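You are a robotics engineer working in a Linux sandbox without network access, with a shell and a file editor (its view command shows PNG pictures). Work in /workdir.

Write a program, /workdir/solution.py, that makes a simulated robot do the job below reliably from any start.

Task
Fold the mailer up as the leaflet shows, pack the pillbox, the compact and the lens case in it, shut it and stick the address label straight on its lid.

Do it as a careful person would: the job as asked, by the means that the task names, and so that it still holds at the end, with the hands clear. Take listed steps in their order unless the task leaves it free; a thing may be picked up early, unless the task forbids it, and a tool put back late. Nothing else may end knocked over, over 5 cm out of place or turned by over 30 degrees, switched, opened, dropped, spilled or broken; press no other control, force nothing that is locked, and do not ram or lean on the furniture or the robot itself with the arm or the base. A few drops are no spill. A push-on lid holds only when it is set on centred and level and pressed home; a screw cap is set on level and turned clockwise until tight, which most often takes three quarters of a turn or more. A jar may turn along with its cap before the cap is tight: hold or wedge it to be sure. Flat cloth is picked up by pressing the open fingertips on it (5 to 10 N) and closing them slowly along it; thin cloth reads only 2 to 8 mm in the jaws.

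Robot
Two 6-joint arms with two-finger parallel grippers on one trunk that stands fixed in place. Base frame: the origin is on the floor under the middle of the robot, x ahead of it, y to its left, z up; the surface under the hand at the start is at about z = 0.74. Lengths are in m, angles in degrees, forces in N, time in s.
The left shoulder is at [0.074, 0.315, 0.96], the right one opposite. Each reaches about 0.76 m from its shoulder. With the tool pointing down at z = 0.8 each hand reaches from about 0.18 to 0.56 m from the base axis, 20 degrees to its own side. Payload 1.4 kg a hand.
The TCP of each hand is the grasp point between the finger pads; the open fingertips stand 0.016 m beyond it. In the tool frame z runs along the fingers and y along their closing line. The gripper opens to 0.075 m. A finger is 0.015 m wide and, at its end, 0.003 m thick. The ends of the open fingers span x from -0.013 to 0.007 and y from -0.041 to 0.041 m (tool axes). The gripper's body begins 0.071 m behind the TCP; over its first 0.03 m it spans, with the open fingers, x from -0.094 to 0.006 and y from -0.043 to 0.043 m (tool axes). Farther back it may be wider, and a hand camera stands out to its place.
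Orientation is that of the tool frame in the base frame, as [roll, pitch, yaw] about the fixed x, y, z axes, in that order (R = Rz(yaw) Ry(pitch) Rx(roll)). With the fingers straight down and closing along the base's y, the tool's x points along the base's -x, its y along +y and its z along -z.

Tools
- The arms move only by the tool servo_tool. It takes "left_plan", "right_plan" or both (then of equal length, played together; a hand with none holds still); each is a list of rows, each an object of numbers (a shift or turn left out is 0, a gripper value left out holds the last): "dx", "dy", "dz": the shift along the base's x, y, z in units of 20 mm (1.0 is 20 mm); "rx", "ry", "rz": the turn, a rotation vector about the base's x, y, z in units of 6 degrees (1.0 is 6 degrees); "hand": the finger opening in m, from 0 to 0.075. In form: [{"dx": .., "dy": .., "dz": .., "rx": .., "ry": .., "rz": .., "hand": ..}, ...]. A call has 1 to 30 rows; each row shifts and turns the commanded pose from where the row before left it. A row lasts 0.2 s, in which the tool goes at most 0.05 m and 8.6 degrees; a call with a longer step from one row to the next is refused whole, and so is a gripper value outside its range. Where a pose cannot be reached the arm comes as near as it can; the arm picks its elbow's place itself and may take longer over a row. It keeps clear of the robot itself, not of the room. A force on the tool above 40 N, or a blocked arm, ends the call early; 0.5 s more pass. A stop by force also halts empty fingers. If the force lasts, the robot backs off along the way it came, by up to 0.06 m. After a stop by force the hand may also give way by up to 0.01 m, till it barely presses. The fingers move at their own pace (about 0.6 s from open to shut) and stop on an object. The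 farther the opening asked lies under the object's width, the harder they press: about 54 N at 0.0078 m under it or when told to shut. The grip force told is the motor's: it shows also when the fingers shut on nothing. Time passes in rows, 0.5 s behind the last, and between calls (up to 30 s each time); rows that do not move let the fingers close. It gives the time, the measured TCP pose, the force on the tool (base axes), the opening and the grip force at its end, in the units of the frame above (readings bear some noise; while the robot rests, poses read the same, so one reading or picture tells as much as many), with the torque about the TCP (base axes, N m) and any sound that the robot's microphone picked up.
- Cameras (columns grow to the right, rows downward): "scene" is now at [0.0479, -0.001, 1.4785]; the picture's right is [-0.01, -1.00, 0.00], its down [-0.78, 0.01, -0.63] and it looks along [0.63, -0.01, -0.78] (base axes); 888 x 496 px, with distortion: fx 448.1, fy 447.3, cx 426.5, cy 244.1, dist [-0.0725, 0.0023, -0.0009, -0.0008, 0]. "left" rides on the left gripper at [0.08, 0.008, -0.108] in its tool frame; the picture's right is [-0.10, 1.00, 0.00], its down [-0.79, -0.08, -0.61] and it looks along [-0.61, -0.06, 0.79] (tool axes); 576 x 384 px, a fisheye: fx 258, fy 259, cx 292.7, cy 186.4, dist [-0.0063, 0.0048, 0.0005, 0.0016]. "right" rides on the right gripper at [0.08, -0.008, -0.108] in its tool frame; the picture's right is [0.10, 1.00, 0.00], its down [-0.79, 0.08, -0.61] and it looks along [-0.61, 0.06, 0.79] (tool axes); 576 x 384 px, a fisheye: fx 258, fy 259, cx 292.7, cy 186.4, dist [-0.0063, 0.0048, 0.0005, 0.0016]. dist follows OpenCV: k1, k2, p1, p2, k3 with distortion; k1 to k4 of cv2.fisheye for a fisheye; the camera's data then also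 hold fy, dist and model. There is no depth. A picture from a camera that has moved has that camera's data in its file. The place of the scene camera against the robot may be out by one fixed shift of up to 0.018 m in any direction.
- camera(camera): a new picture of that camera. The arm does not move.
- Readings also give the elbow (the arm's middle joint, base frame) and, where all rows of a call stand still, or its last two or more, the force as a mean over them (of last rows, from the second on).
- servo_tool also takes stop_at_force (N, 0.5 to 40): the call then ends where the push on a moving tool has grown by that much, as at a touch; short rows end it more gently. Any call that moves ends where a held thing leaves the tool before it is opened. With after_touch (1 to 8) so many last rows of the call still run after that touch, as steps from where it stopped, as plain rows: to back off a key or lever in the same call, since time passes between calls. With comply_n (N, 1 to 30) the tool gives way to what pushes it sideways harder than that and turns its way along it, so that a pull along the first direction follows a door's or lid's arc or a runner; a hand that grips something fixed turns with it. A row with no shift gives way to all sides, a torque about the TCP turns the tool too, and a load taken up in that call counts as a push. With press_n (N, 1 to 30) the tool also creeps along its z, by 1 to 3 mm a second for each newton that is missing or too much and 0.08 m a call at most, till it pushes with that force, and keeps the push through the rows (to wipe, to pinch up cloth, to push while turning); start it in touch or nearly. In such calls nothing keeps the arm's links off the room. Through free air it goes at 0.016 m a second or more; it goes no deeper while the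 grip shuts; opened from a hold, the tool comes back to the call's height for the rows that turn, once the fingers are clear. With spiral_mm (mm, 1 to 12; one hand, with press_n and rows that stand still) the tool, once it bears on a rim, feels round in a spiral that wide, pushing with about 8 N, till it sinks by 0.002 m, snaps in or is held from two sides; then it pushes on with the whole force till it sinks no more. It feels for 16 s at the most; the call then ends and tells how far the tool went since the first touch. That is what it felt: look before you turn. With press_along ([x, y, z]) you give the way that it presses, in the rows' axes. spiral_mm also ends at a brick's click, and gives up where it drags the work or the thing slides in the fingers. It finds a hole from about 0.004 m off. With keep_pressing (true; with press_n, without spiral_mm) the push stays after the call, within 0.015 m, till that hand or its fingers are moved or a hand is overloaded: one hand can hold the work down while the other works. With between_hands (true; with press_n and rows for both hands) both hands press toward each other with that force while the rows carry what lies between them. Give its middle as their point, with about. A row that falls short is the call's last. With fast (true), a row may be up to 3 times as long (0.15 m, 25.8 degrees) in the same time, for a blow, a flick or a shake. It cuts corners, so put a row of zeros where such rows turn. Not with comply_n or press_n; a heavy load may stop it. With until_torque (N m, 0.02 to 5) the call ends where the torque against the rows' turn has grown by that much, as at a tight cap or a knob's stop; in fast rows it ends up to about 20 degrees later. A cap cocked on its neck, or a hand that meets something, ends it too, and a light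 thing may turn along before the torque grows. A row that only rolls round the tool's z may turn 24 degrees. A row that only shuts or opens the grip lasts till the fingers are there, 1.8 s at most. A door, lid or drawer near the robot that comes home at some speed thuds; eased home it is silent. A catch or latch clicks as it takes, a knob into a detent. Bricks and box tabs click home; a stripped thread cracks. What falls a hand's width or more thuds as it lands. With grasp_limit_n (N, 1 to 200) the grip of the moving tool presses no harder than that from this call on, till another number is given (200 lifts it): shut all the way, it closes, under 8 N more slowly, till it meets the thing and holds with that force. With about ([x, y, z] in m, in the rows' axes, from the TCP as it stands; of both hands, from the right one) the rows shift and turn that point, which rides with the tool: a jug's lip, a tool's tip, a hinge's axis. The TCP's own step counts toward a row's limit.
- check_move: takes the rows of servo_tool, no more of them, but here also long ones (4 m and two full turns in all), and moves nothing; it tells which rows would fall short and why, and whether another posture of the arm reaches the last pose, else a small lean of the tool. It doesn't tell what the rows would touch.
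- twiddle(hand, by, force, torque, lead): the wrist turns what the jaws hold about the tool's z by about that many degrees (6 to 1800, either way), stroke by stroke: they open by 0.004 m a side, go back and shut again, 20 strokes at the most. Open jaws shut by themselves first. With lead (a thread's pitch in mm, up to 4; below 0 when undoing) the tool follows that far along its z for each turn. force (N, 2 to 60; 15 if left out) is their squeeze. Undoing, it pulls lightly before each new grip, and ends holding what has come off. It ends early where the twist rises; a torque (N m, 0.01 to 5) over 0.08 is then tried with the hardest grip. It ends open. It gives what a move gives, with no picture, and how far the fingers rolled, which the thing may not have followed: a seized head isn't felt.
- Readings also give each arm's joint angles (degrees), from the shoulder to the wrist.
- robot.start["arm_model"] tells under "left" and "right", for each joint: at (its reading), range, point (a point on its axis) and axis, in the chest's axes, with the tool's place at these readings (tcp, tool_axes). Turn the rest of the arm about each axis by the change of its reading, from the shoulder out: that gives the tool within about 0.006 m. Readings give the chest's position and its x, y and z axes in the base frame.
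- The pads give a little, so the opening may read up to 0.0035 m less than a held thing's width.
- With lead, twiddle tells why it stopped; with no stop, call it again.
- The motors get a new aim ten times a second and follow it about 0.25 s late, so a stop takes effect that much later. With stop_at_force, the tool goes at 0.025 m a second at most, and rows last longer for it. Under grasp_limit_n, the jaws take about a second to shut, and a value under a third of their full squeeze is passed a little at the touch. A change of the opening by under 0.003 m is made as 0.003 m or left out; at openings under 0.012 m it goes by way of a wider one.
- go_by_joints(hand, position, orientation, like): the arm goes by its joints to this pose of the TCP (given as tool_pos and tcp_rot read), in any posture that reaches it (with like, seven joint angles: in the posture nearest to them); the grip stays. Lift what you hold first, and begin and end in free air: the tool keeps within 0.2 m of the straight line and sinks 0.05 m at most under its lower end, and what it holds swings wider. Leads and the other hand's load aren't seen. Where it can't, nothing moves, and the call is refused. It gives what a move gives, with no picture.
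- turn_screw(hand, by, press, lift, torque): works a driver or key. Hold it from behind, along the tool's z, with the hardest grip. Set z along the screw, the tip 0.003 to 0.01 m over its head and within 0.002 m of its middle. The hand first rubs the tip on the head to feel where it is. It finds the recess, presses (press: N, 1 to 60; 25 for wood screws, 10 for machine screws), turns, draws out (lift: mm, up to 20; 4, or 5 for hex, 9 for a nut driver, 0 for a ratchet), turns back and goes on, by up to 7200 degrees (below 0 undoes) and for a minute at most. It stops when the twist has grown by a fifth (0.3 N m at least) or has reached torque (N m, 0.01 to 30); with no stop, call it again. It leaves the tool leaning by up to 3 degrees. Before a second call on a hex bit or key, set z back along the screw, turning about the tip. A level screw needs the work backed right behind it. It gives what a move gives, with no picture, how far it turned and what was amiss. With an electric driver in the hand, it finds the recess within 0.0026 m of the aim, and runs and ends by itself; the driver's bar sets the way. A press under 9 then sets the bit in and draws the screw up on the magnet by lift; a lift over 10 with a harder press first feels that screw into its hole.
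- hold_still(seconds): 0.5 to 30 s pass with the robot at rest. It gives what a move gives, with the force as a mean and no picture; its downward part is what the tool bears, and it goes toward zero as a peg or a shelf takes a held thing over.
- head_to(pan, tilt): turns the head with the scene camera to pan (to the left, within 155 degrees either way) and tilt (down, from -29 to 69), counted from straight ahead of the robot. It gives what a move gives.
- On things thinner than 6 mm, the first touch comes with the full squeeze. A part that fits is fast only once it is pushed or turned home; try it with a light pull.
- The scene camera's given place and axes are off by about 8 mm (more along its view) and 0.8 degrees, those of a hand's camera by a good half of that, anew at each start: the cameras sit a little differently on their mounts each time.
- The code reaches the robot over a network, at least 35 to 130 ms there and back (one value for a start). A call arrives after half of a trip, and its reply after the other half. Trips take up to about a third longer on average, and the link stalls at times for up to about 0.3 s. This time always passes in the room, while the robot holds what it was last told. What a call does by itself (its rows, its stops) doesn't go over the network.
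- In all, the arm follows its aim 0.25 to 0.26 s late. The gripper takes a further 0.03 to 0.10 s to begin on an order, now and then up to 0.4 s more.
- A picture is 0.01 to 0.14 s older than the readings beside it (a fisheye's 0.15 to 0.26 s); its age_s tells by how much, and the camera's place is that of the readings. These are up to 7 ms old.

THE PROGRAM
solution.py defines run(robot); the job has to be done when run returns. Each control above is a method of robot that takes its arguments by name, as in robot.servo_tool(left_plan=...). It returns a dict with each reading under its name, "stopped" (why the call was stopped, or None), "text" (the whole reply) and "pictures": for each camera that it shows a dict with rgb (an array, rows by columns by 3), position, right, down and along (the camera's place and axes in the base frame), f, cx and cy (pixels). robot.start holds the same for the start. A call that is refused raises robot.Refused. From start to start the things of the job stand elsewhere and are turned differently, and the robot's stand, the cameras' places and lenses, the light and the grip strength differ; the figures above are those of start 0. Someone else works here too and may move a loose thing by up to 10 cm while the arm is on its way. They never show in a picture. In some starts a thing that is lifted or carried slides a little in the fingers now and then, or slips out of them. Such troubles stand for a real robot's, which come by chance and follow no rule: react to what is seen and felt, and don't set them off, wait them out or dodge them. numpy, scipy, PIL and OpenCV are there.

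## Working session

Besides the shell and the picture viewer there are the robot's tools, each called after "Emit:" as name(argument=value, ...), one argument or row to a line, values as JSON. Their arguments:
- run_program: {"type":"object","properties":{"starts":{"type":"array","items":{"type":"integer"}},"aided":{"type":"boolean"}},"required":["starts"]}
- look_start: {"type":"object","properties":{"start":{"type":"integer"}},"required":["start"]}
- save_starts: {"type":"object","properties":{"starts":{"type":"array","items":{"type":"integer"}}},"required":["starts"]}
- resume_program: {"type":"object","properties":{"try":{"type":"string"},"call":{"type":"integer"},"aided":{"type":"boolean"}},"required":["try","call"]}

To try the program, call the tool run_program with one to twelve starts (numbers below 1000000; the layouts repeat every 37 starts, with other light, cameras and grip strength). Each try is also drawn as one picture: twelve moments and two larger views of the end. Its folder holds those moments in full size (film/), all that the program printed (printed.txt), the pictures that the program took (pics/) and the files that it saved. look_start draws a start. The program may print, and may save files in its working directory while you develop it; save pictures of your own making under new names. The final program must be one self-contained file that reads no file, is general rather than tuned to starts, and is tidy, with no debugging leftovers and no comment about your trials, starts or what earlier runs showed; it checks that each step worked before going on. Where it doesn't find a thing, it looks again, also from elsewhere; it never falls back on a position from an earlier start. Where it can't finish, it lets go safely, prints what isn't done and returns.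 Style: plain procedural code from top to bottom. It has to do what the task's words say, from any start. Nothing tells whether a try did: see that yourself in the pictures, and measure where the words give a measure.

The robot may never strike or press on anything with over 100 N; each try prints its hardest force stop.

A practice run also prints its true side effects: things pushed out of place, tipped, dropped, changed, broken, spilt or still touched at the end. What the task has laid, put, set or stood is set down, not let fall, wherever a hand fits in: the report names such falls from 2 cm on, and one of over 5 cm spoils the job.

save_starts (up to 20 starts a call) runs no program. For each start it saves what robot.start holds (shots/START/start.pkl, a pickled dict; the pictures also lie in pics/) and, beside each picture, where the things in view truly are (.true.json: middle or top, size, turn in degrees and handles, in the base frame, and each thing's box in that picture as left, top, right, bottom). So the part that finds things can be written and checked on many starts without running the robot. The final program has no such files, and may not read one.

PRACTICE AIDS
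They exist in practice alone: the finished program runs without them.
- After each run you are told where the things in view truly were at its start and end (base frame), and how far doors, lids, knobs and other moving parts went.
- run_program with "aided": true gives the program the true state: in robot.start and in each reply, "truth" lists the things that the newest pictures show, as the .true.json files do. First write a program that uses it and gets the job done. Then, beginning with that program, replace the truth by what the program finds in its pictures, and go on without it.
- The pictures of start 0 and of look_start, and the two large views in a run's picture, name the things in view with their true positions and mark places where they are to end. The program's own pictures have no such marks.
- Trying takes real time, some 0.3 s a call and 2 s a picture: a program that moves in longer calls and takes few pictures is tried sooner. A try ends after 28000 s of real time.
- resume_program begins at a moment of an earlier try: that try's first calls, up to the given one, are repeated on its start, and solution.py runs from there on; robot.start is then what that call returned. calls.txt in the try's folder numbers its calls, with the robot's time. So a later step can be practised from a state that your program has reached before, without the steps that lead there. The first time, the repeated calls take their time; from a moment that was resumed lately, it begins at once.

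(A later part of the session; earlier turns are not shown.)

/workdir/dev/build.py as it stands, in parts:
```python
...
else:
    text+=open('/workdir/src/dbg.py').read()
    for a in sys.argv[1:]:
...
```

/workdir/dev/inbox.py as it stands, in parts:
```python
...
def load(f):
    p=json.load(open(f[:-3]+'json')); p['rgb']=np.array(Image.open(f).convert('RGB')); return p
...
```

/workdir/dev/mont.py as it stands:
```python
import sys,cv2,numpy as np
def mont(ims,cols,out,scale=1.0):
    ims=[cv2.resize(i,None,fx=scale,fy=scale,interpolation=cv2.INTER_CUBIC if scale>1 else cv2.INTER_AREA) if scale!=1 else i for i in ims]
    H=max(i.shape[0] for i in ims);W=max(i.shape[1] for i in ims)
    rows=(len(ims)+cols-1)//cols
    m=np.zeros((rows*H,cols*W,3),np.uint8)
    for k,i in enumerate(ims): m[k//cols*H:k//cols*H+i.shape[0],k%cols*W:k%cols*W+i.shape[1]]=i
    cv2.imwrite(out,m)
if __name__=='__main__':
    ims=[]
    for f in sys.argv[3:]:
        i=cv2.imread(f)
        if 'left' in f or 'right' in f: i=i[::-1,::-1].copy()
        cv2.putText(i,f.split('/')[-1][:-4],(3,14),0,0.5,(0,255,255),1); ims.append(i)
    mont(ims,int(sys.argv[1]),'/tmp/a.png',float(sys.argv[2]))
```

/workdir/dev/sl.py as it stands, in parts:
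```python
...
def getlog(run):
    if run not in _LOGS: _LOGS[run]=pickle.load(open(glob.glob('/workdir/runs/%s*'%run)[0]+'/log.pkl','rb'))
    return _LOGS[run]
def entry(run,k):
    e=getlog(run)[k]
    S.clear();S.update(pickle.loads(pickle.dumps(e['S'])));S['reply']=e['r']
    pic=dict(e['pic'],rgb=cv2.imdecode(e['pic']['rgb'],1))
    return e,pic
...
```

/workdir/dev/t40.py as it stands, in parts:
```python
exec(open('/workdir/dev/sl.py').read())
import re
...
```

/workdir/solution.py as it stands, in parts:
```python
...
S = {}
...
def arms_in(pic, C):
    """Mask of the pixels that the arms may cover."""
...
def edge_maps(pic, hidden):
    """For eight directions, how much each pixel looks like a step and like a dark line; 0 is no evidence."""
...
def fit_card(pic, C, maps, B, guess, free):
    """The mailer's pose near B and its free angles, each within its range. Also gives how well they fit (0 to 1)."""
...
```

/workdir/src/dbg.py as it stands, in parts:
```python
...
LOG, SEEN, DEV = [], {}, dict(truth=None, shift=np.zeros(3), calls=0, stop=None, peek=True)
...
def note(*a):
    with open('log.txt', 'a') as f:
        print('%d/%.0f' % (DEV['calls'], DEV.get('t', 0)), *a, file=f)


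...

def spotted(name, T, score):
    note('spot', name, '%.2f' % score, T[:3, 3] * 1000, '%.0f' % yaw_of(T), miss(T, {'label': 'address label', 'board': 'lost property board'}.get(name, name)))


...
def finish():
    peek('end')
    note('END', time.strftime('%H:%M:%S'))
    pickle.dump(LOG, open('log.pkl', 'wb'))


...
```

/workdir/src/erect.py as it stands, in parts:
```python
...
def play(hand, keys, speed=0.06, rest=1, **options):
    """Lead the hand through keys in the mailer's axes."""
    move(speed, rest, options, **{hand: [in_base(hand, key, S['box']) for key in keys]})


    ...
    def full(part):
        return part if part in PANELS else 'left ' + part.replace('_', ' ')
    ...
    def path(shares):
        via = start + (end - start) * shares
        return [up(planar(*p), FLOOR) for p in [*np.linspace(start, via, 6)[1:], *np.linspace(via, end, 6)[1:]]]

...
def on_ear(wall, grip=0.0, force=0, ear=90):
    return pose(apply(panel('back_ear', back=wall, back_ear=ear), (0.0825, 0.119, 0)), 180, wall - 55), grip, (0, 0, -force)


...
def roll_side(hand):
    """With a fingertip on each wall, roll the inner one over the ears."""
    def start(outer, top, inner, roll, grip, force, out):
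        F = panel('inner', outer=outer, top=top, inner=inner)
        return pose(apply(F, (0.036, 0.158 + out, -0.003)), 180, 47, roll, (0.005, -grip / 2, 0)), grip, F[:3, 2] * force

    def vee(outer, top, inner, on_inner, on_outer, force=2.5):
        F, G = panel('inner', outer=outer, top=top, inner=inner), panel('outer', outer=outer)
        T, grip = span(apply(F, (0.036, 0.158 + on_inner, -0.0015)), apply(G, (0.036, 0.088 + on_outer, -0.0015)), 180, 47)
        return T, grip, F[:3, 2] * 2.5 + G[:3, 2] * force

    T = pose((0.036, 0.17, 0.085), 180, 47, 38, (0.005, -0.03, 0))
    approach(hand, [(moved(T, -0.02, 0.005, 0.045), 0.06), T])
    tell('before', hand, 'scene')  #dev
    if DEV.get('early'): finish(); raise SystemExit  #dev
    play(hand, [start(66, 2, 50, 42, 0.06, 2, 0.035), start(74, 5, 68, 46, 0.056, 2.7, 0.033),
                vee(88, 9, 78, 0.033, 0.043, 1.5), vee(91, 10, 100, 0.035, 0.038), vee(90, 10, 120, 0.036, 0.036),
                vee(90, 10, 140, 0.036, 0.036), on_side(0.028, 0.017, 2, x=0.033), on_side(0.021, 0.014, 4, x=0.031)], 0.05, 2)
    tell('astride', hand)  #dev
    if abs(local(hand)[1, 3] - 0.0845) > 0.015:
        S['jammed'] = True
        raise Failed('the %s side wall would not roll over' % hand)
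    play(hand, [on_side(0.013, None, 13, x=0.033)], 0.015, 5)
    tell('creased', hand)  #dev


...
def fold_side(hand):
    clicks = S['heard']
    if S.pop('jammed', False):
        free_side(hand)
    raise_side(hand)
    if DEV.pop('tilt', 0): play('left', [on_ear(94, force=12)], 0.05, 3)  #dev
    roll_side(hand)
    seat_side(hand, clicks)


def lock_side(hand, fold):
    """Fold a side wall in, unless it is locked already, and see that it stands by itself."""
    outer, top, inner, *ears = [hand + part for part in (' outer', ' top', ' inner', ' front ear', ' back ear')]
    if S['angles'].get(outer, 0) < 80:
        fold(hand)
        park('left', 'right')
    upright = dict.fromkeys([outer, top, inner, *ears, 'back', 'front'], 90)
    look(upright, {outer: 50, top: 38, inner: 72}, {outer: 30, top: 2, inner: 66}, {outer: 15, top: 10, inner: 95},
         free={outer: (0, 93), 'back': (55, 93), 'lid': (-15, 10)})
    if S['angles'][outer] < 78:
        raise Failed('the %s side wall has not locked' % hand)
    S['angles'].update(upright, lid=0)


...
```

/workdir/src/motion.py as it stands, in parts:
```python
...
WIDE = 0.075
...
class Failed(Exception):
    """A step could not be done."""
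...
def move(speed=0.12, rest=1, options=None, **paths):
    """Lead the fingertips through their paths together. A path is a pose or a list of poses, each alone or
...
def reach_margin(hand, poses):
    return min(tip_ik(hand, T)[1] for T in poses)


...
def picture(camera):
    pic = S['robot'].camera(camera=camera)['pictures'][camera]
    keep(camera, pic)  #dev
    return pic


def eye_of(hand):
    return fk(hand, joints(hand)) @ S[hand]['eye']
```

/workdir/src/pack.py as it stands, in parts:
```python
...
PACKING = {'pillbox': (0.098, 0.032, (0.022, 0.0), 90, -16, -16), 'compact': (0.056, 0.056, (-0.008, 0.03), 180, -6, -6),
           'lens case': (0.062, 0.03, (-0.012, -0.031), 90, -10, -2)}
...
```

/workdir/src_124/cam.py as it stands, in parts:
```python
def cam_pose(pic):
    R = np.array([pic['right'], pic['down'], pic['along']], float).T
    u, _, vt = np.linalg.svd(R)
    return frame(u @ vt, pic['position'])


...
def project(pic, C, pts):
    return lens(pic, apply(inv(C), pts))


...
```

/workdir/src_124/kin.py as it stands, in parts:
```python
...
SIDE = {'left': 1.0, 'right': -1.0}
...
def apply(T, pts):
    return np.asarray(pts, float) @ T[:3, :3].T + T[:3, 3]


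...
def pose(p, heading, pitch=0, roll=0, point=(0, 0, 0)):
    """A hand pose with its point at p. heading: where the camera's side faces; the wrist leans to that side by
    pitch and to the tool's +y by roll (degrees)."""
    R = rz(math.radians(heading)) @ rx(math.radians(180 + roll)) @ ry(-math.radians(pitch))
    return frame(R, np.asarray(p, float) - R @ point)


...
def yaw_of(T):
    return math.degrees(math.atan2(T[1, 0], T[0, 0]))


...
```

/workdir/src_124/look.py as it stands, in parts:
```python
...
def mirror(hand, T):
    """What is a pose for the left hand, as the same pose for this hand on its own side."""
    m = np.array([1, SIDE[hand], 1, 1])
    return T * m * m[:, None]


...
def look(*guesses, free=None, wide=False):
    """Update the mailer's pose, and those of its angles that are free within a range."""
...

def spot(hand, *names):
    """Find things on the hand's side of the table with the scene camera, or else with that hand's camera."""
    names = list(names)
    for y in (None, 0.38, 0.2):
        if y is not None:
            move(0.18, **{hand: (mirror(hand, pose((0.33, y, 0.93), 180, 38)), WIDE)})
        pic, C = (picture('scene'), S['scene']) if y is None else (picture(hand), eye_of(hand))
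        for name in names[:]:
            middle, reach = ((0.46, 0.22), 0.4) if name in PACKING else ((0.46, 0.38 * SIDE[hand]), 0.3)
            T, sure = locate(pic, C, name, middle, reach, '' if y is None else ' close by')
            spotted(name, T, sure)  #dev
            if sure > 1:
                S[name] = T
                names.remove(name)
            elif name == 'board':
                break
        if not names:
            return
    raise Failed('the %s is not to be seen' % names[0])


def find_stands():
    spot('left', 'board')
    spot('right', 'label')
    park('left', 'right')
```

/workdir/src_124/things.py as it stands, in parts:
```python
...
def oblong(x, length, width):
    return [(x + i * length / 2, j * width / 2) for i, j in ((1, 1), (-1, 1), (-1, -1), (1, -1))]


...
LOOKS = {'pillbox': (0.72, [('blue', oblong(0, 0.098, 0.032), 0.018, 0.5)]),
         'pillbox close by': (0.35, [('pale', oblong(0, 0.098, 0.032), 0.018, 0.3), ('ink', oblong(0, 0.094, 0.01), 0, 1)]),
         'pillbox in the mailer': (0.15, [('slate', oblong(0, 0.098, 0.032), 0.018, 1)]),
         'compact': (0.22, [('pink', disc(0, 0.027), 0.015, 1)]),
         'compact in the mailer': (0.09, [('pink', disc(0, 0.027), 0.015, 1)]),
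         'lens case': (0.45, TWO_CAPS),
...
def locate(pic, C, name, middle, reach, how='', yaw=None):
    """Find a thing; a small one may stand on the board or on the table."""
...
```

Emit:
resume_program(
  try="124_start1210",
  call=344,
  aided=true,
)

```text
start 1210: the program ran to its end; ended at 922 s after 139 calls; force stops 0; side effects: none; picture: runs/131_start1210/film.png
truly, at the start (base frame, m): mailer middle [0.43, 0.071, 0.741], turned -126.0 degrees; pillbox middle [0.371, 0.472, 0.759], turned 72.0 degrees; mailer inside top [0.433, 0.068, 0.743], turned -126.0 degrees; compact middle [0.447, 0.447, 0.758], turned 72.0 degrees; lens case middle [0.523, 0.423, 0.758], turned 72.0 degrees; address label middle [0.488, -0.301, 0.815], turned -100.0 degrees; lost property board middle [0.452, 0.446, 0.745], turned 72.0 degrees; mailer right front ear middle [0.295, 0.032, 0.741], turned to -0.0 degrees (shut 90.0, open 0.0); mailer right inner wall middle [0.319, -0.083, 0.741], turned to 0.0 degrees (shut 90.0, open 0.0); mailer right wall top middle [0.339, -0.055, 0.741], turned to 0.0 degrees (shut 90.0, open 0.0); mailer right outer wall middle [0.36, -0.027, 0.741], turned to -0.0 degrees (shut 90.0, open 0.0); mailer right back ear middle [0.436, -0.069, 0.741], turned to 0.0 degrees (shut 90.0, open 0.0); mailer left front ear middle [0.424, 0.21, 0.741], turned to -0.0 degrees (shut 90.0, open 0.0); mailer front wall middle [0.359, 0.122, 0.741], turned to 0.0 degrees (shut 90.0, open 0.0); mailer back wall middle [0.501, 0.019, 0.741], turned to -0.0 degrees (shut 90.0, open 0.0); mailer left inner wall middle [0.54, 0.224, 0.741], turned to 0.0 degrees (shut 90.0, open 0.0)
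truly, at the end (base frame, m): mailer middle [0.441, 0.039, 0.741], turned -81.0 degrees; pillbox middle [0.371, 0.472, 0.759], turned 72.0 degrees; mailer inside top [0.445, 0.039, 0.743], turned -81.0 degrees; compact middle [0.447, 0.447, 0.758], turned 72.0 degrees; lens case middle [0.523, 0.423, 0.758], turned 72.0 degrees; address label middle [0.488, -0.301, 0.815], turned -100.0 degrees; lost property board middle [0.452, 0.446, 0.745], turned 72.0 degrees; mailer left inner wall middle [0.414, 0.217, 0.764], turned to 42.7 degrees (shut 90.0, open 0.0); mailer left lid wing middle [0.485, 0.147, 0.86], turned to -1.5 degrees (shut 90.0, open 0.0); label feeder middle [0.525, -0.307, 0.777], turned -100.0 degrees; mailer left wall top middle [0.418, 0.192, 0.742], turned to 1.1 degrees (shut 90.0, open 0.0); mailer left front ear middle [0.396, 0.12, 0.772], turned to 85.7 degrees (shut 90.0, open 0.0); mailer left outer wall middle [0.423, 0.157, 0.742], turned to 0.7 degrees (shut 90.0, open 0.0); mailer left back ear middle [0.46, 0.129, 0.772], turned to 86.6 degrees (shut 90.0, open 0.0); mailer tuck flap middle [0.503, 0.048, 0.942], turned to 0.1 degrees (shut 90.0, open 0.0); mailer lid middle [0.5, 0.048, 0.859], turned to -1.2 degrees (shut 90.0, open 0.0)
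truly, parts that move: mailer right front ear turns from 90 (shut) to 0 (open) degrees: -0 at the start, -0 to 96.9 on the way, 89.5 at the end; mailer right inner wall turns from 90 (shut) to 0 (open) degrees: 0 at the start, 0 to 128.6 on the way, 91.9 at the end; mailer right wall top turns from 90 (shut) to 0 (open) degrees: 0 at the start, -4.1 to 88.3 on the way, 87.4 at the end; mailer right outer wall turns from 90 (shut) to 0 (open) degrees: -0 at the start, -0 to 90.4 on the way, 89.6 at the end; mailer right back ear turns from 90 (shut) to 0 (open) degrees: 0 at the start, 0 to 154.8 on the way, 89.5 at the end; mailer left front ear turns from 90 (shut) to 0 (open) degrees: -0 at the start, -0 to 95 on the way, 85.7 at the end; mailer front wall turns from 90 (shut) to 0 (open) degrees: 0 at the start, 0 to 80.7 on the way, 80.1 at the end; mailer back wall turns from 90 (shut) to 0 (open) degrees: -0 at the start, -0 to 91 on the way, 89.2 at the end
```

```bash
cd /workdir; grep -v "SAID stopped" runs/131_start1210/log.txt | cut -c1-200
```

```text
364/0 resumed /workdir/runs/125_start1210/state_364.pkl
367/689   pic 0 scene  | box 432 60 2 tilt 0
367/689 look 0 q 0.60 err [ 0.6 -0.4] 0 back=61() lbe=86(86) rbe=82() front=81(81)
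368/692 ===== locking the right side wall 01:16:04
374/702 clamped an ear 0.0021 52.7
376/705   pic 1 scene  | back=86 rbe=83 box 429 60 3 tilt 0
376/705 look 1 q 0.56 err [ 1.6 -0.2] 0
382/717 shut to 0.002 53.5
382/717 clamped a flap 0.002 53.5
384/720 >> 2 raised right at [  4.7 -83.3 110. ] off [0.3 2.9 1.2] rot [ 0.3 -0.5 -0.3] Fz -1.2 g 0.002 53.0 [89.8, -3.0, 11.6]
394/734   pic 3 scene  | box 427 60 3 tilt 1
394/734 >> 3 before right at [  37.5 -194.3   68.5] off [-1.9  1.6 -0.9] rot [0.3 0.5 0.6] Fz -5.0 g 0.0601 0.1 [None, 1.0, 38.5]
397/742   pic 4 right  | box 440 78 16 tilt 0
397/742 >> 4 astride right at [ 53.1 -64.8  57.4] off [22.1 19.7 36.4] rot [ 4.5 -6.6 -0.6] Fz 14.9 g 0.0139 0.0 [33.6, 10.0, 122.2]
397/742 TROUBLE the right side wall would not roll over
398/742   pic 5 scene trouble |
411/762   pic 6 scene  | box 438 66 15 tilt 0
411/762 look 6 q 0.44 err [1.  0.1] 0 ro=58() ri=43() front=80() back=77()
411/762 put back [12.6 11.3] 15.150000000000002
417/776 clamped the front wall 0.0026 53.3
424/787   pic 7 scene  | ri=72 rt=1 box 426 56 0 tilt 0
424/787 look 7 q 0.35 err [0.4 0.7] -0
430/798 clamped an ear 0.0021 53.4
432/801   pic 8 scene  | lbe=90 back=88 rbe=85 box 428 53 0 tilt 0
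432/801 look 8 q 0.38 err [ 0.9 -0.7] 0
441/814   pic 9 scene  | box 438 47 7 tilt 0
441/814 >> 9 flat right at [ 49.2 -53.1  39.6] off [ 1.8 -0.9  0.8] rot [-0.2 -0.8 -0.2] Fz 1.7 g 0.0 40.9 [154.7, 88.6, 33.0]
445/824 >> 10 laid out right at [  13.3 -193.9   14.9] off [3.3 1.1 2.9] rot [ 0.6 -0.3  0.4] Fz 5.5 g 0.0 40.6 [0.4, -4.1, 25.4]
448/829   pic 11 scene  | rbe=91
448/829 look 11 q 0.46 err [ 1.  -0.5] 0 ro=16() ri=43()
454/842 shut to 0.002 52.8
454/842 clamped a flap 0.002 52.8
456/844   pic 12 right  | box 436 47 6 tilt 0
456/844 >> 12 raised right at [  3.6 -84.8 110.4] off [-0.8  1.4  1.7] rot [ 0.4 -0.4 -0.4] Fz -2.0 g 0.002 52.9 [88.0, -2.4, 12.5]
465/856 >> 13 before right at [  37.2 -194.8   67.9] off [-2.2  1.1 -1.5] rot [-0.2  0.3  0.5] Fz 2.4 g 0.0601 0.0 [41.3, -0.2, 44.0]
470/868   pic 14 right  | box 440 47 9 tilt 0
470/868 >> 14 astride right at [ 40.4 -81.6  33.9] off [ 9.4  2.9 12.9] rot [ 0.7 -2.9 -1. ] Fz 7.3 g 0.0143 3.2 [90.4, 48.9, 122.1]
474/873 >> 15 creased right at [ 37.5 -82.2  20.1] off [4.5 2.3 7.1] rot [-0.2 -1.6 -0.2] Fz 19.1 g 0.0139 1.6 [90.3, 53.9, 119.8]
477/878 narrow 0.0099 0.0101 4.7
482/884 >> 16 press 14 right at [ 37.4 -81.4  16.3] off [-3.6  3.4  5.3] rot [-0.9  0.6  1.6] Fz 22.6 g 0.0097 3.0 [90.4, 67.9, 112.1]
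483/887 SAID heard: click, click
484/887 >> 17 press 20 right at [ 37.5 -81.6  13.9] off [-3.5  3.9  2.9] rot [-2.   0.3  1.8] Fz 27.3 g 0.0105 6.5 [90.4, 79.6, 100.7]
490/895 >> 18 press 23 right at [ 35.2 -77.7  11.2] off [-5.8  6.8  0.2] rot [1.3 0.5 0.7] Fz 27.3 g 0.022 2.0 [90.4, 88.3, 91.9]
492/899 >> 19 press 26 right at [ 31.9 -79.4   6.8] off [-9.1  5.1 -4.2] rot [1.2 1.2 0.6] Fz 27.8 g 0.0218 0.3 [90.4, 88.1, 91.9]
496/905 >> 20 left right at [ 20.1 -82.2 107.9] off [-0.9  2.3  3.9] rot [ 0.4 -0.3  0.1] Fz -5.0 g 0.0447 0.1 [89.6, 87.4, 91.9]
501/914   pic 21 scene  | lbe=87 box 441 39 9 tilt 0
501/914 look 21 q 0.51 0.35 0.36 0.30 err [-0.6 -0.3] -1 ro=87() back=88() lid=0(-1)
502/922 ===== locking the left side wall 01:22:30
503/922   pic 22 scene end |
503/922 END 01:22:31
```

```bash
cd /workdir && cp dev/final_124.py solution.py; cat > dev/t45.py <<'E'
exec(open('/workdir/dev/sl.py').read())
import re
out=[]
for f in sorted(glob.glob('/workdir/runs/*/log.txt')):
    n=int(f.split('/')[3].split('_')[0])
    if n<73: continue
    for part in open(f).read().split('=====')[1:]:
        if 'locking the' not in part[:20]: continue
        c=0
        for l in part.split('\n'):
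            c+=l.count('click')
            m=re.search(r' q (\d\.\d\d) (\d\.\d\d) (\d\.\d\d)',l)
            if m: 
                q=list(map(float,m.groups()));out.append((round(q[0]-max(q[1:]),2),c,f.split('/')[3],part[13:18],l.split(']')[-1][:20]));c=0
out.sort()
for o in out[:24]: print(o)
print(len(out),[o for o in out if o[1]==0],sum(o[1]==1 for o in out))
e,pic=entry('131',0)
C=S['scene']
for name in ('546','472','420'):
    j=json.load(open('/workdir/runs/124_start1210/pics/%s_scene.json'%name))
    p=dict(pic,rgb=cv2.imread('/workdir/runs/124_start1210/pics/%s_scene.png'%name)[...,::-1].copy())
    maps=edge_maps(p,arms_in(p,C))
    hand='right'
    outer, top, inner, *ears = [hand + part for part in (' outer', ' top', ' inner', ' front ear', ' back ear')]
    upright = dict.fromkeys([outer, top, inner, *ears, 'back', 'front'], 90)
    for g in (upright, {outer: 50, top: 38, inner: 72}, {outer: 30, top: 2, inner: 66}, {outer: 15, top: 10, inner: 95}):
        B,a,q=fit_card(p,C,maps,S['box'],{**S['angles'],**g},{outer: (0, 93), 'back': (55, 93), 'lid': (-15, 10)})
        print(name,'%.2f'%q,round(a[outer]),round(a['back']))
E
python3 dev/t45.py
```

```text
(-0.07, 2, '105_start165', 'left ', ' -0 lo=89(90) back=8')
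(-0.01, 2, '104_start117', 'right', ' -1 ro=87() back=87(')
(0.01, 2, '104_start122', 'left ', ' 1 lo=87(90) back=90')
(0.02, 2, '098_start138', 'left ', ' -2 lo=89(90) back=8')
(0.02, 2, '104_start116', 'right', ' -2 ro=88(90) back=8')
(0.02, 2, '105_start168', 'left ', ' -1 lo=88() back=90(')
(0.02, 2, '108_start1137', 'left ', ' -2 lo=89(90) back=8')
(0.02, 2, '117_start64', 'left ', ' -2 lo=88(90) back=8')
(0.03, 2, '098_start137', 'left ', ' 0 lo=88(90) back=89')
(0.03, 2, '098_start142', 'left ', ' -0 lo=89(90) back=8')
(0.03, 2, '098_start145', 'left ', ' -0 lo=89(90) back=8')
(0.03, 2, '104_start150', 'left ', ' 0 lo=87(90) back=89')
(0.03, 2, '104_start156', 'left ', ' -2 lo=88(90) back=8')
(0.03, 2, '105_start161', 'left ', ' 0 lo=88(90) back=88')
(0.03, 2, '105_start164', 'left ', ' 2 lo=88() back=90()')
(0.03, 2, '108_start1140', 'left ', ' 0 lo=88(90) back=89')
(0.03, 2, '108_start1143', 'left ', ' 0 lo=87(90) back=88')
(0.03, 2, '111_start1123', 'left ', ' -0 lo=88(90) back=8')
(0.03, 2, '116_start1111', 'left ', ' 0 lo=88() back=89()')
(0.03, 2, '116_start1137', 'left ', ' -2 lo=88(90) back=8')
(0.03, 2, '116_start1140', 'left ', ' 0 lo=89(90) back=89')
(0.03, 2, '116_start1174', 'left ', ' -1 lo=89(90) back=9')
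(0.03, 2, '117_start1174', 'left ', ' -2 lo=89(90) back=8')
(0.03, 2, '117_start138', 'left ', ' -2 lo=89(90) back=8')
114 [] 0
546 0.46 87 76
546 0.38 10 76
546 0.34 41 76
546 0.41 16 76
472 0.42 90 76
472 0.51 43 76
472 0.48 28 76
472 0.47 41 76
420 0.41 91 75
420 0.47 15 76
420 0.46 16 76
420 0.47 15 76
```

```bash
cd /workdir && cat > dev/t45.py <<'E'
exec(open('/workdir/dev/sl.py').read())
def test(p,hand,tag):
    C=S['scene']
    maps=edge_maps(p,arms_in(p,C))
    outer, top, inner, *ears = [hand + part for part in (' outer', ' top', ' inner', ' front ear', ' back ear')]
    upright = dict.fromkeys([outer, top, inner, *ears, 'back', 'front'], 90)
    o=[];t=time.time()
    for g in (upright, {outer: 50, top: 38, inner: 72}, {outer: 30, top: 2, inner: 66}, {outer: 12, top: 10, inner: 105}):
        B,a,q=fit_card(p,C,maps,S['box'],{**S['angles'],**g},{outer: (0, 93), inner:(30,130), 'back': (55, 93), 'lid': (-15, 10)})
        o.append('%.2f %d/%d b%d'%(q,a[outer],a[inner],a['back']))
    print(tag,' | '.join(o),'%.0fs'%(time.time()-t))
e,pic=entry('131',1)
S['reply']=getlog('131')[0]['r']
for name in ('546','472','420'):
    test(dict(pic,rgb=cv2.imread('/workdir/runs/124_start1210/pics/%s_scene.png'%name)[...,::-1].copy()),'right',name)
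e,pic=entry('131',6);test(pic,'right','131/6')
import re
for run in ('105_start165','104_start117','104_start122','098_start138','104_start116'):
    ks=re.findall(r'look (\d+) q \d\.\d\d \d\.\d\d \d\.\d\d .* (l|r)o=',open(glob.glob('/workdir/runs/%s/log.txt'%run)[0]).read())
    for k,h in ks:
        e,pic=entry(run,int(k));test(pic,{'l':'left','r':'right'}[h],run+h)
E
python3 dev/t45.py
```

```text
546 0.46 86/90 b76 | 0.41 10/71 b76 | 0.37 41/65 b76 | 0.39 6/104 b76 4s
472 0.41 46/85 b75 | 0.48 0/72 b76 | 0.50 27/66 b76 | 0.49 36/44 b76 4s
420 0.43 88/90 b77 | 0.52 16/123 b75 | 0.56 18/43 b78 | 0.56 18/36 b78 4s
131/6 0.22 46/82 b73 | 0.43 47/54 b77 | 0.34 39/66 b76 | 0.09 34/104 b90 4s
105_start165r 0.52 88/90 b88 | 0.42 90/130 b88 | 0.41 89/36 b88 | 0.37 41/108 b88 4s
105_start165l 0.40 88/108 b89 | 0.40 89/130 b89 | 0.49 89/36 b87 | 0.52 87/130 b87 4s
104_start117r 0.53 87/101 b87 | 0.50 32/73 b87 | 0.58 87/35 b86 | 0.50 32/105 b87 4s
104_start117l 0.56 87/91 b88 | 0.57 90/129 b88 | 0.55 88/31 b88 | 0.57 87/126 b88 4s
104_start122r 0.44 88/90 b87 | 0.40 90/129 b89 | 0.39 88/31 b89 | 0.36 42/107 b89 4s
104_start122l 0.40 88/108 b89 | 0.42 89/130 b89 | 0.40 88/31 b89 | 0.36 43/104 b89 4sTraceback (most recent call last):
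  File "/workdir/dev/t45.py", line 21, in <module>
    e,pic=entry(run,int(k));test(pic,{'l':'left','r':'right'}[h],run+h)
          ~~~~~^^^^^^^^^^^^
  File "<string>", line 20, in entry
  File "<string>", line 17, in getlog
FileNotFoundError: [Errno 2] No such file or directory: '/workdir/runs/098_start138/log.pkl'
```

```bash
cd /workdir && python3 - <<'E'
p='/workdir/src/erect.py'
s=open(p).read()
s=s.replace(" {outer: 15, top: 10, inner: 95},","")
s=s.replace('''    """Fold a side wall in, unless it is locked already, and see that it stands by itself."""
''','''    """Fold a side wall in, unless it is locked already. Its tabs have to click, and it has to stand by itself."""
''')
s=s.replace('''    if S['angles'].get(outer, 0) < 80:
        fold(hand)
''','''    clicks = S[hand].setdefault('heard', S['heard'])
    if S['heard'] == clicks or S['angles'].get(outer, 0) < 80:
        fold(hand)
''')
s=s.replace('''    if S['angles'][outer] < 78:
''','''    if S['heard'] == clicks or S['angles'][outer] < 78:
''')
s=s.replace("""    if DEV.pop('tilt', 0): play('left', [on_ear(94, force=12)], 0.05, 3)  #dev
""","").replace("""    if DEV.get('early'): finish(); raise SystemExit  #dev
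""","")
open(p,'w').write(s)
E
cat > dev/t46.py <<'E'
exec(open('/workdir/dev/sl.py').read())
def load(f):
    j=json.load(open(f[:-3]+'json'));j['rgb']=cv2.imread(f)[...,::-1].copy();return j
def box(im,pic,C,T,l,w,c):
    uv=project(pic,C,apply(T,np.array([(x,y,0) for x,y in oblong(0,l,w)])))
    cv2.polylines(im,[np.round(uv).astype(np.int32)],True,c,1)
if __name__=='__main__':
    d='/workdir/runs/124_start1214/pics/'
    ims=[]
    for n in ('533_scene','535_left','539_left'):
        p=load(d+n+'.png');C=cam_pose(p);im=p['rgb'][...,::-1].copy()
        if 'scene' in n: S['board'],s=locate(p,C,'board',(0.46,0.38),0.3);print(S['board'][:3,3]*1000,s)
        for how,c in (('',(0,0,255)),(' close by',(0,255,0))):
            T,s=locate(p,C,'pillbox',(0.46,0.22),0.4,how);print(n,how,T[:3,3]*1000,yaw_of(T),s);box(im,p,C,T,0.098,0.032,c)
        ims.append(im[:384,:576])
    mont(ims,3,'/tmp/a.png',1.0)
E
python3 dev/t46.py
```

```text
[645. 323. 750.] 2.0514120374407088
533_scene  [614. 260. 768.] -44.5 0.7731407880783081
533_scene  close by [652. 235. 768.] 13.0 1.532670089176723
535_left  [782. 255. 758.] 16.0 1.4046818017959595
535_left  close by [719. 281. 768.] 14.0 2.2854602336883545
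539_left  [666. 237. 768.] 18.0 1.144859277539783
539_left  close by [663. 243. 768.] 16.5 1.7588443415505546
```

View /tmp/a.png

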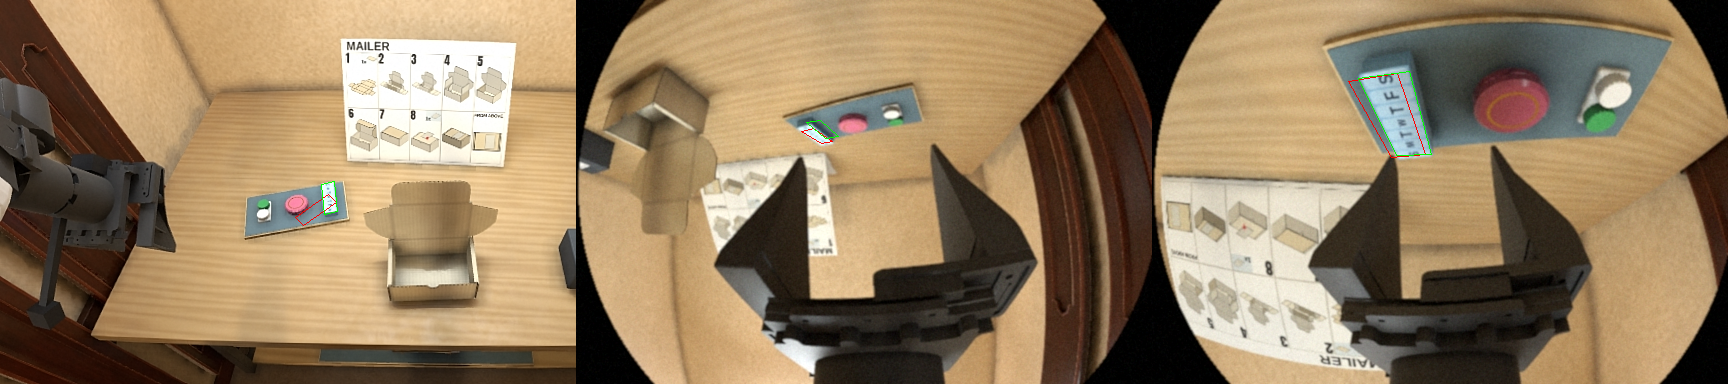

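```bash
cd /workdir && nproc && cat > dev/t47.py <<'E'
exec(open('/workdir/dev/t46.py').read().split("if __name__")[0])
from multiprocessing import Pool
def pick(d):
    fs=sorted(glob.glob(d+'/pics/*.png'),key=lambda f:int(os.path.basename(f).split('_')[0]))
    k=[i for i,f in enumerate(fs) if 'left' in f and int(os.path.basename(f).split('_')[0])>300]
    return fs[k[0]-1] if k else None
def one(f):
    p=load(f);C=cam_pose(p)
    S['board'],sb=locate(p,C,'board',(0.46,0.38),0.3)
    T0,s0=locate(p,C,'pillbox',(0.46,0.22),0.4)
    if s0<1: T0,_=locate(p,C,'pillbox',S['board'][:2,3],0.15,' close by')
    uv=project(p,C,T0[:3,3][None])[0].round().astype(int)
    col=np.percentile(p['rgb'][uv[1]-4:uv[1]+5,uv[0]-4:uv[0]+5].reshape(-1,3),80,axis=0)
    out=[f.split('/')[3],col.round(),'%.2f'%s0]
    for red in (None,205,250):
        g=1 if red is None else max(red/col[0],1)
        q=dict(p,rgb=np.clip(p['rgb']*float(g),0,255).astype(np.uint8))
        o=''
        for how in ('',' close by') if red else (' close by',):
            T,s=locate(q,C,'pillbox',S['board'][:2,3],0.22,how)
            o+=' %.2f/%d'%(s,np.linalg.norm(T[:2,3]-T0[:2,3])*1000)
        out.append('|'+o)
    m=np.zeros(p['rgb'].shape[:2],np.uint8)
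    cv2.fillConvexPoly(m,cv2.convexHull(np.round(project(p,C,apply(T0,np.array([(x,y,z) for x,y in oblong(0,0.11,0.045) for z in (0,-0.02)])))).astype(np.int32)),1)
    T,s=locate(dict(p,rgb=cv2.inpaint(p['rgb'],m,3,cv2.INPAINT_TELEA)),C,'pillbox',S['board'][:2,3],0.22,' close by')
    out.append('| false %.2f %s'%(s,(T[:2,3]*1000).round()))
    return out
fs=[f for d in sorted(glob.glob('/workdir/runs/12[34]_*')) for f in [pick(d)] if f and 'scene' in f]
for o in Pool(2).map(one,fs): print(*o)
print([round(reach_margin('left',[pose((x,y,z),180,p)]),2) for x,y,z,p in ((0.4,0.38,0.93,30),(0.58,0.36,0.93,38),(0.6,0.36,0.92,42),(0.36,0.2,0.93,30))])
E
time python3 dev/t47.py
```

```text
2
123_start1194 [152. 183. 211.] 1.23 | 2.03/1 | 1.14/1 1.78/1 | 0.82/0 1.57/55 | false 1.19 [557. 203.]
123_start1195 [153. 182. 208.] 1.41 | 2.24/0 | 1.32/0 2.16/0 | 0.80/0 1.73/1 | false 1.33 [641. 400.]
123_start1196 [166. 198. 226.] 1.21 | 2.13/0 | 1.12/0 2.04/0 | 0.83/195 1.42/162 | false 1.29 [508. 294.]
123_start1198 [164. 193. 217.] 1.28 | 2.03/1 | 1.24/0 1.91/26 | 0.81/116 1.97/26 | false 1.34 [460. 308.]
123_start1199 [140. 166. 187.] 1.27 | 2.28/1 | 1.22/0 2.20/1 | 0.88/2 1.68/2 | false 1.29 [504. 301.]
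123_start1200 [123. 152. 172.] 1.27 | 2.34/2 | 1.13/0 2.22/3 | 0.91/0 2.00/24 | false 1.46 [505. 243.]
123_start1201 [156. 194. 229.] 1.44 | 1.98/1 | 1.25/1 1.86/25 | 0.78/20 1.82/25 | false 1.38 [608. 404.]
123_start1202 [151. 190. 230.] 1.45 | 2.14/2 | 1.21/0 1.95/2 | 0.80/129 1.74/17 | false 1.31 [425. 370.]
123_start1203 [152. 184. 213.] 1.29 | 1.92/0 | 1.19/0 1.73/27 | 0.85/117 1.80/27 | false 1.29 [456. 250.]
123_start1204 [151. 186. 212.] 1.36 | 2.03/1 | 1.24/0 1.86/1 | 0.82/119 1.86/24 | false 1.36 [559. 120.]
123_start1205 [142. 167. 186.] 1.41 | 2.05/24 | 1.38/0 2.06/24 | 1.03/0 2.07/24 | false 1.20 [474. 310.]
123_start1206 [199. 237. 252.] 1.23 | 1.98/1 | 1.20/0 1.97/1 | 0.82/29 1.34/1 | false 1.17 [506. 422.]
124_start1207 [139. 167. 196.] 1.34 | 2.25/1 | 1.23/0 2.11/1 | 0.82/113 1.58/1 | false 1.30 [465. 337.]
124_start1208 [178. 213. 238.] 1.31 | 2.35/24 | 1.25/0 2.36/24 | 0.79/72 2.35/24 | false 1.16 [601. 272.]
124_start1209 [160. 190. 210.] 1.33 | 2.01/1 | 1.28/0 1.94/1 | 0.82/108 1.84/26 | false 1.28 [500. 277.]
124_start1212 [127. 157. 185.] 1.37 | 2.03/3 | 1.20/0 1.78/3 | 0.75/130 1.65/18 | false 1.25 [318. 415.]
124_start1213 [150. 179. 216.] 1.45 | 2.08/1 | 1.28/0 1.90/1 | 0.67/64 1.56/22 | false 1.32 [542. 451.]
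124_start1214 [237. 255. 255.] 0.78 | 1.54/0 | 0.78/35 1.54/0 | 0.76/35 1.33/149 | false 1.33 [624. 381.]
124_start1215 [168. 199. 228.] 1.42 | 2.24/1 | 1.33/0 2.21/1 | 0.70/62 2.05/20 | false 1.24 [428. 517.]
124_start1216 [154. 188. 220.] 1.24 | 1.96/25 | 1.09/0 1.96/25 | 0.92/123 2.14/25 | false 1.24 [459. 283.]
124_start1217 [188. 229. 255.] 1.21 | 2.19/1 | 1.13/0 2.11/1 | 0.77/78 1.58/1 | false 1.19 [592. 463.]
124_start1218 [134. 168. 201.] 1.22 | 2.03/1 | 1.04/0 1.68/24 | 0.79/113 1.78/25 | false 1.19 [609. 314.]
124_start1219 [158. 182. 203.] 1.45 | 2.15/1 | 1.43/0 2.17/1 | 1.15/0 1.87/1 | false 1.15 [449. 483.]
[np.float64(0.91), 0.97, 1.0, np.float64(0.88)]
real	0m27.980s
user	0m52.339s
sys	0m1.444s
```

```bash
cd /workdir && python3 - <<'E'
s=open('dev/t47.py').read()
s=s.replace("from multiprocessing import Pool","from multiprocessing import Pool\nLOOKS['pillbox in glare']=(0.25,[('white', oblong(0, 0.098, 0.032), 0.018, 1)])")
s=s.replace("for how in ('',' close by') if red else (' close by',):\n            T,s=locate(q,C,'pillbox',S['board'][:2,3],0.22,how)","for how in ('',' in glare') if red else (' in glare',):\n            T,s=locate(q,C,'pillbox',(0.46,0.22),0.4,how)")
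s=s.replace("S['board'][:2,3],0.22,' close by')\n    out.append","(0.46,0.22),0.4,' in glare')\n    out.append").replace("(None,205,250)","(None,230,260)")
open('dev/t48.py','w').write(s)
E
time python3 dev/t48.py
```

```text
123_start1194 [152. 183. 211.] 1.23 | 2.04/1 | 0.98/1 2.03/1 | 0.86/128 2.02/1 | false 1.50 [431.   8.]
123_start1195 [153. 182. 208.] 1.41 | 2.28/0 | 1.14/0 2.23/0 | 0.79/115 1.95/0 | false 1.15 [111. 454.]
123_start1196 [166. 198. 226.] 1.21 | 2.09/1 | 0.78/195 1.64/476 | 0.84/195 1.78/476 | false 1.62 [421. -16.]
123_start1198 [164. 193. 217.] 1.28 | 1.92/3 | 1.11/0 1.85/3 | 0.83/116 1.62/453 | false 1.50 [416.   5.]
123_start1199 [140. 166. 187.] 1.27 | 3.98/524 | 1.04/1 4.03/524 | 0.79/121 4.33/524 | false 3.98 [ 92. 572.]
123_start1200 [123. 152. 172.] 1.27 | 2.05/1 | 1.04/1 2.09/1 | 1.00/387 2.07/1 | false 1.37 [427.  -8.]
123_start1201 [156. 194. 229.] 1.44 | 2.37/1 | 0.72/63 2.07/1 | 0.70/65 1.77/369 | false 1.75 [422.  13.]
123_start1202 [151. 190. 230.] 1.45 | 2.49/493 | 0.78/129 2.50/493 | 0.84/127 2.70/493 | false 2.49 [124. 511.]
123_start1203 [152. 184. 213.] 1.29 | 1.95/2 | 0.84/1 1.72/4 | 0.88/117 1.49/7 | false 1.10 [ 57. 589.]
123_start1204 [151. 186. 212.] 1.36 | 2.96/458 | 0.92/1 2.99/458 | 0.84/119 3.24/459 | false 2.96 [ 99. 488.]
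123_start1205 [142. 167. 186.] 1.41 | 2.20/3 | 1.24/1 2.19/3 | 0.94/0 2.02/3 | false 1.03 [ 77. 552.]
123_start1206 [199. 237. 252.] 1.23 | 2.13/524 | 0.73/48 2.13/524 | 0.75/37 2.15/524 | false 2.13 [ 76. 607.]
124_start1207 [139. 167. 196.] 1.34 | 1.84/469 | 0.89/0 1.84/469 | 0.84/113 1.95/469 | false 1.84 [105. 546.]
124_start1208 [178. 213. 238.] 1.31 | 2.19/0 | 0.96/0 2.06/0 | 0.80/73 1.70/0 | false 0.86 [421. -41.]
124_start1209 [160. 190. 210.] 1.33 | 2.28/0 | 1.06/0 2.20/0 | 0.84/109 1.20/300 | false 1.25 [420. -44.]
124_start1212 [127. 157. 185.] 1.37 | 2.32/2 | 0.81/2 2.11/2 | 0.77/133 1.91/2 | false 1.41 [ 782. -126.]
124_start1213 [150. 179. 216.] 1.45 | 3.06/539 | 0.98/0 3.08/539 | 0.70/42 3.12/539 | false 3.06 [103. 509.]
124_start1214 [237. 255. 255.] 0.78 | 1.92/315 | 0.78/43 1.92/315 | 0.79/36 1.93/315 | false 1.92 [446.  -7.]
124_start1215 [168. 199. 228.] 1.42 | 2.80/420 | 1.15/1 2.80/420 | 0.69/119 2.83/420 | false 2.80 [113. 511.]
124_start1216 [154. 188. 220.] 1.24 | 1.76/3 | 0.87/1 1.59/4 | 0.95/123 1.41/7 | false 1.04 [401. -20.]
124_start1217 [188. 229. 255.] 1.21 | 1.94/395 | 0.74/112 1.94/395 | 0.80/119 1.97/392 | false 1.94 [ 74. 563.]
124_start1218 [134. 168. 201.] 1.22 | 2.01/1 | 0.78/0 1.95/1 | 0.83/113 1.10/449 | false 1.64 [400.  -3.]
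124_start1219 [158. 182. 203.] 1.45 | 2.13/441 | 1.28/0 2.13/441 | 1.07/0 2.19/441 | false 2.13 [ 97. 528.]
[np.float64(0.91), 0.97, 1.0, np.float64(0.88)]
real	0m32.870s
user	1m0.895s
sys	0m2.308s
```

```bash
cd /workdir && grep -n "spot(" src/*.py && python3 - <<'E'
p='/workdir/src/things.py'
s=open(p).read()
s=s.replace("""         'pillbox close by':""","""         'pillbox in glare': (0.3, [('white', oblong(0, 0.098, 0.032), 0.018, 1), ('slate', oblong(0, 0.11, 0.08), 0, 0)]),
         'pillbox close by':""")
open(p,'w').write(s)
p='/workdir/src/look.py'
s=open(p).read()
a=s.index('def spot('); b=s.index('def find_stands')
s=s[:a]+'''def ways_to_see(hand, name, pic):
    """The views in which to seek a thing, one after the other: first the scene picture, then the hand's own from above."""
    yield pic, S['scene'], *(((0.46, 0.22), 0.4) if name in PACKING else ((0.46, 0.38 * SIDE[hand]), 0.3)), ''
    if name + ' in glare' in LOOKS:
        yield pic, S['scene'], S['board'][:2, 3], 0.11, ' in glare'
    for x, y in ((0.6, 0.37), (0.42, 0.4), (0.33, 0.2)):
        move(0.18, **{hand: (mirror(hand, pose((x, y, 0.93), 180, 30)), WIDE)})
        yield picture(hand), eye_of(hand), (x, y * SIDE[hand]), 0.17, ' close by'


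def spot(hand, *names):
    """Find things on the hand's side of the table."""
    scene = picture('scene')
    for name in names:
        for pic, C, middle, reach, how in ways_to_see(hand, name, scene):
            T, sure = locate(pic, C, name, middle, reach, how)
            if name in DEV.get('blind', ()) and how != ' close by': sure = 0  #dev
            spotted(name + how, T, sure)  #dev
            if sure > 1 and np.abs(T[:2, 3] - middle).max() < reach - 0.01:
                S[name] = T
                break
        else:
            raise Failed('the %s is not to be seen' % name)


'''+s[b:]
open(p,'w').write(s)
p='/workdir/src/dbg.py'
s=open(p).read()
s=s.replace("def spotted(name, T, score):\n    note('spot', name,","def spotted(full, T, score):\n    name = full.replace(' close by', '').replace(' in glare', '')\n    note('spot', full,")
open(p,'w').write(s)
s=open('dev/t48.py').read()
s=s.replace("\nLOOKS['pillbox in glare']=(0.25,[('white', oblong(0, 0.098, 0.032), 0.018, 1)])","")
s=s.replace("(0.46,0.22),0.4,how)","*((S['board'][:2,3],0.11) if how else ((0.46,0.22),0.4)),how)").replace("(0.46,0.22),0.4,' in glare')","S['board'][:2,3],0.11,' in glare')")
open('dev/t48.py','w').write(s)
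E
time python3 dev/t48.py; python3 - <<'E'
import pickle,numpy as np
L=pickle.load(open('/workdir/dev/lay.pkl','rb'))
L=list(L.values()) if isinstance(L,dict) else L
print(type(L[0]),list(L[0])[:12])
for n in L[0]:
    try:
        a=np.array([l[n]['centre'][:2] for l in L if n in l]);print(n,len(a),a.min(0),a.max(0))
    except Exception as e: print(n,L[0][n]);break
E
```

```text
src/label.py:62:    spot('right', 'label')
src/look.py:124:def spot(hand, *names):
src/look.py:146:    spot('left', 'board')
src/look.py:147:    spot('right', 'label')
src/pack.py:158:        spot('left', 'board', name, *later)
123_start1194 [152. 183. 211.] 1.23 | 2.01/1 | 0.98/1 1.98/1 | 0.86/128 1.89/1 | false 1.27 [585. 215.]
123_start1195 [153. 182. 208.] 1.41 | 2.51/0 | 1.14/0 2.47/0 | 0.79/115 2.21/0 | false 1.11 [624. 439.]
123_start1196 [166. 198. 226.] 1.21 | 2.07/1 | 0.78/195 1.86/1 | 0.84/195 1.64/1 | false 1.25 [490. 315.]
123_start1198 [164. 193. 217.] 1.28 | 1.91/2 | 1.11/0 1.86/2 | 0.83/116 1.64/2 | false 1.30 [486. 338.]
123_start1199 [140. 166. 187.] 1.27 | 1.93/1 | 1.04/1 1.88/1 | 0.79/121 1.71/0 | false 1.32 [530. 321.]
123_start1200 [123. 152. 172.] 1.27 | 2.28/1 | 1.04/1 2.30/1 | 1.00/387 2.26/1 | false 1.30 [501. 275.]
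123_start1201 [156. 194. 229.] 1.44 | 2.27/1 | 0.72/63 2.00/1 | 0.70/65 1.62/1 | false 1.26 [614. 372.]
123_start1202 [151. 190. 230.] 1.45 | 2.18/3 | 0.78/129 1.92/3 | 0.84/127 1.69/3 | false 1.33 [411. 350.]
123_start1203 [152. 184. 213.] 1.29 | 1.93/2 | 0.84/1 1.74/2 | 0.88/117 1.49/2 | false 1.25 [485. 267.]
123_start1204 [151. 186. 212.] 1.36 | 2.35/1 | 0.92/1 2.21/1 | 0.84/119 1.96/1 | false 1.27 [567. 158.]
123_start1205 [142. 167. 186.] 1.41 | 2.10/1 | 1.24/1 2.09/1 | 0.94/0 1.95/1 | false 1.19 [467. 279.]
123_start1206 [199. 237. 252.] 1.23 | 2.51/1 | 0.73/48 2.17/1 | 0.75/37 1.75/1 | false 1.22 [486. 416.]
124_start1207 [139. 167. 196.] 1.34 | 2.00/1 | 0.89/0 1.84/1 | 0.84/113 1.50/1 | false 1.39 [496. 342.]
124_start1208 [178. 213. 238.] 1.31 | 2.46/1 | 0.96/0 2.34/1 | 0.80/73 1.99/1 | false 1.17 [572. 280.]
124_start1209 [160. 190. 210.] 1.33 | 2.50/1 | 1.06/0 2.43/1 | 0.84/109 2.19/1 | false 1.15 [485. 291.]
124_start1212 [127. 157. 185.] 1.37 | 2.22/3 | 0.81/2 2.01/3 | 0.77/133 1.78/3 | false 1.35 [332. 376.]
124_start1213 [150. 179. 216.] 1.45 | 2.37/1 | 0.98/0 2.25/1 | 0.70/42 1.85/1 | false 1.26 [516. 416.]
124_start1214 [237. 255. 255.] 0.78 | 2.09/4 | 0.78/43 2.09/4 | 0.79/36 1.78/4 | false 1.19 [613. 363.]
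124_start1215 [168. 199. 228.] 1.42 | 2.41/2 | 1.15/1 2.37/2 | 0.69/119 2.05/2 | false 1.27 [410. 476.]
124_start1216 [154. 188. 220.] 1.24 | 1.83/2 | 0.87/1 1.68/2 | 0.95/123 1.45/2 | false 1.15 [449. 301.]
124_start1217 [188. 229. 255.] 1.21 | 2.42/2 | 0.74/112 2.15/2 | 0.80/119 1.89/2 | false 0.98 [554. 487.]
124_start1218 [134. 168. 201.] 1.22 | 2.26/0 | 0.78/0 2.17/0 | 0.83/113 1.94/2 | false 1.15 [605. 318.]
124_start1219 [158. 182. 203.] 1.45 | 2.49/1 | 1.28/0 2.50/1 | 1.07/0 2.40/1 | false 1.21 [418. 452.]
[np.float64(0.91), 0.97, 1.0, np.float64(0.88)]
<class 'dict'> ['mailer', 'pillbox', 'mailer inside', 'compact', 'lens case', 'address label', 'label feeder', 'mailer right inner wall', 'mailer right wall top', 'mailer right front ear', 'lost property board', 'mailer right outer wall']
mailer 37 [ 0.338 -0.221] [0.513 0.109]
pillbox 37 [0.363 0.158] [0.68  0.541]
mailer inside {'name': 'mailer inside', 'top': [0.467, 0.016, 0.743], 'size': [0.132, 0.086], 'yaw': -89.0}
real	0m33.154s
user	1m0.798s
sys	0m1.959s
```

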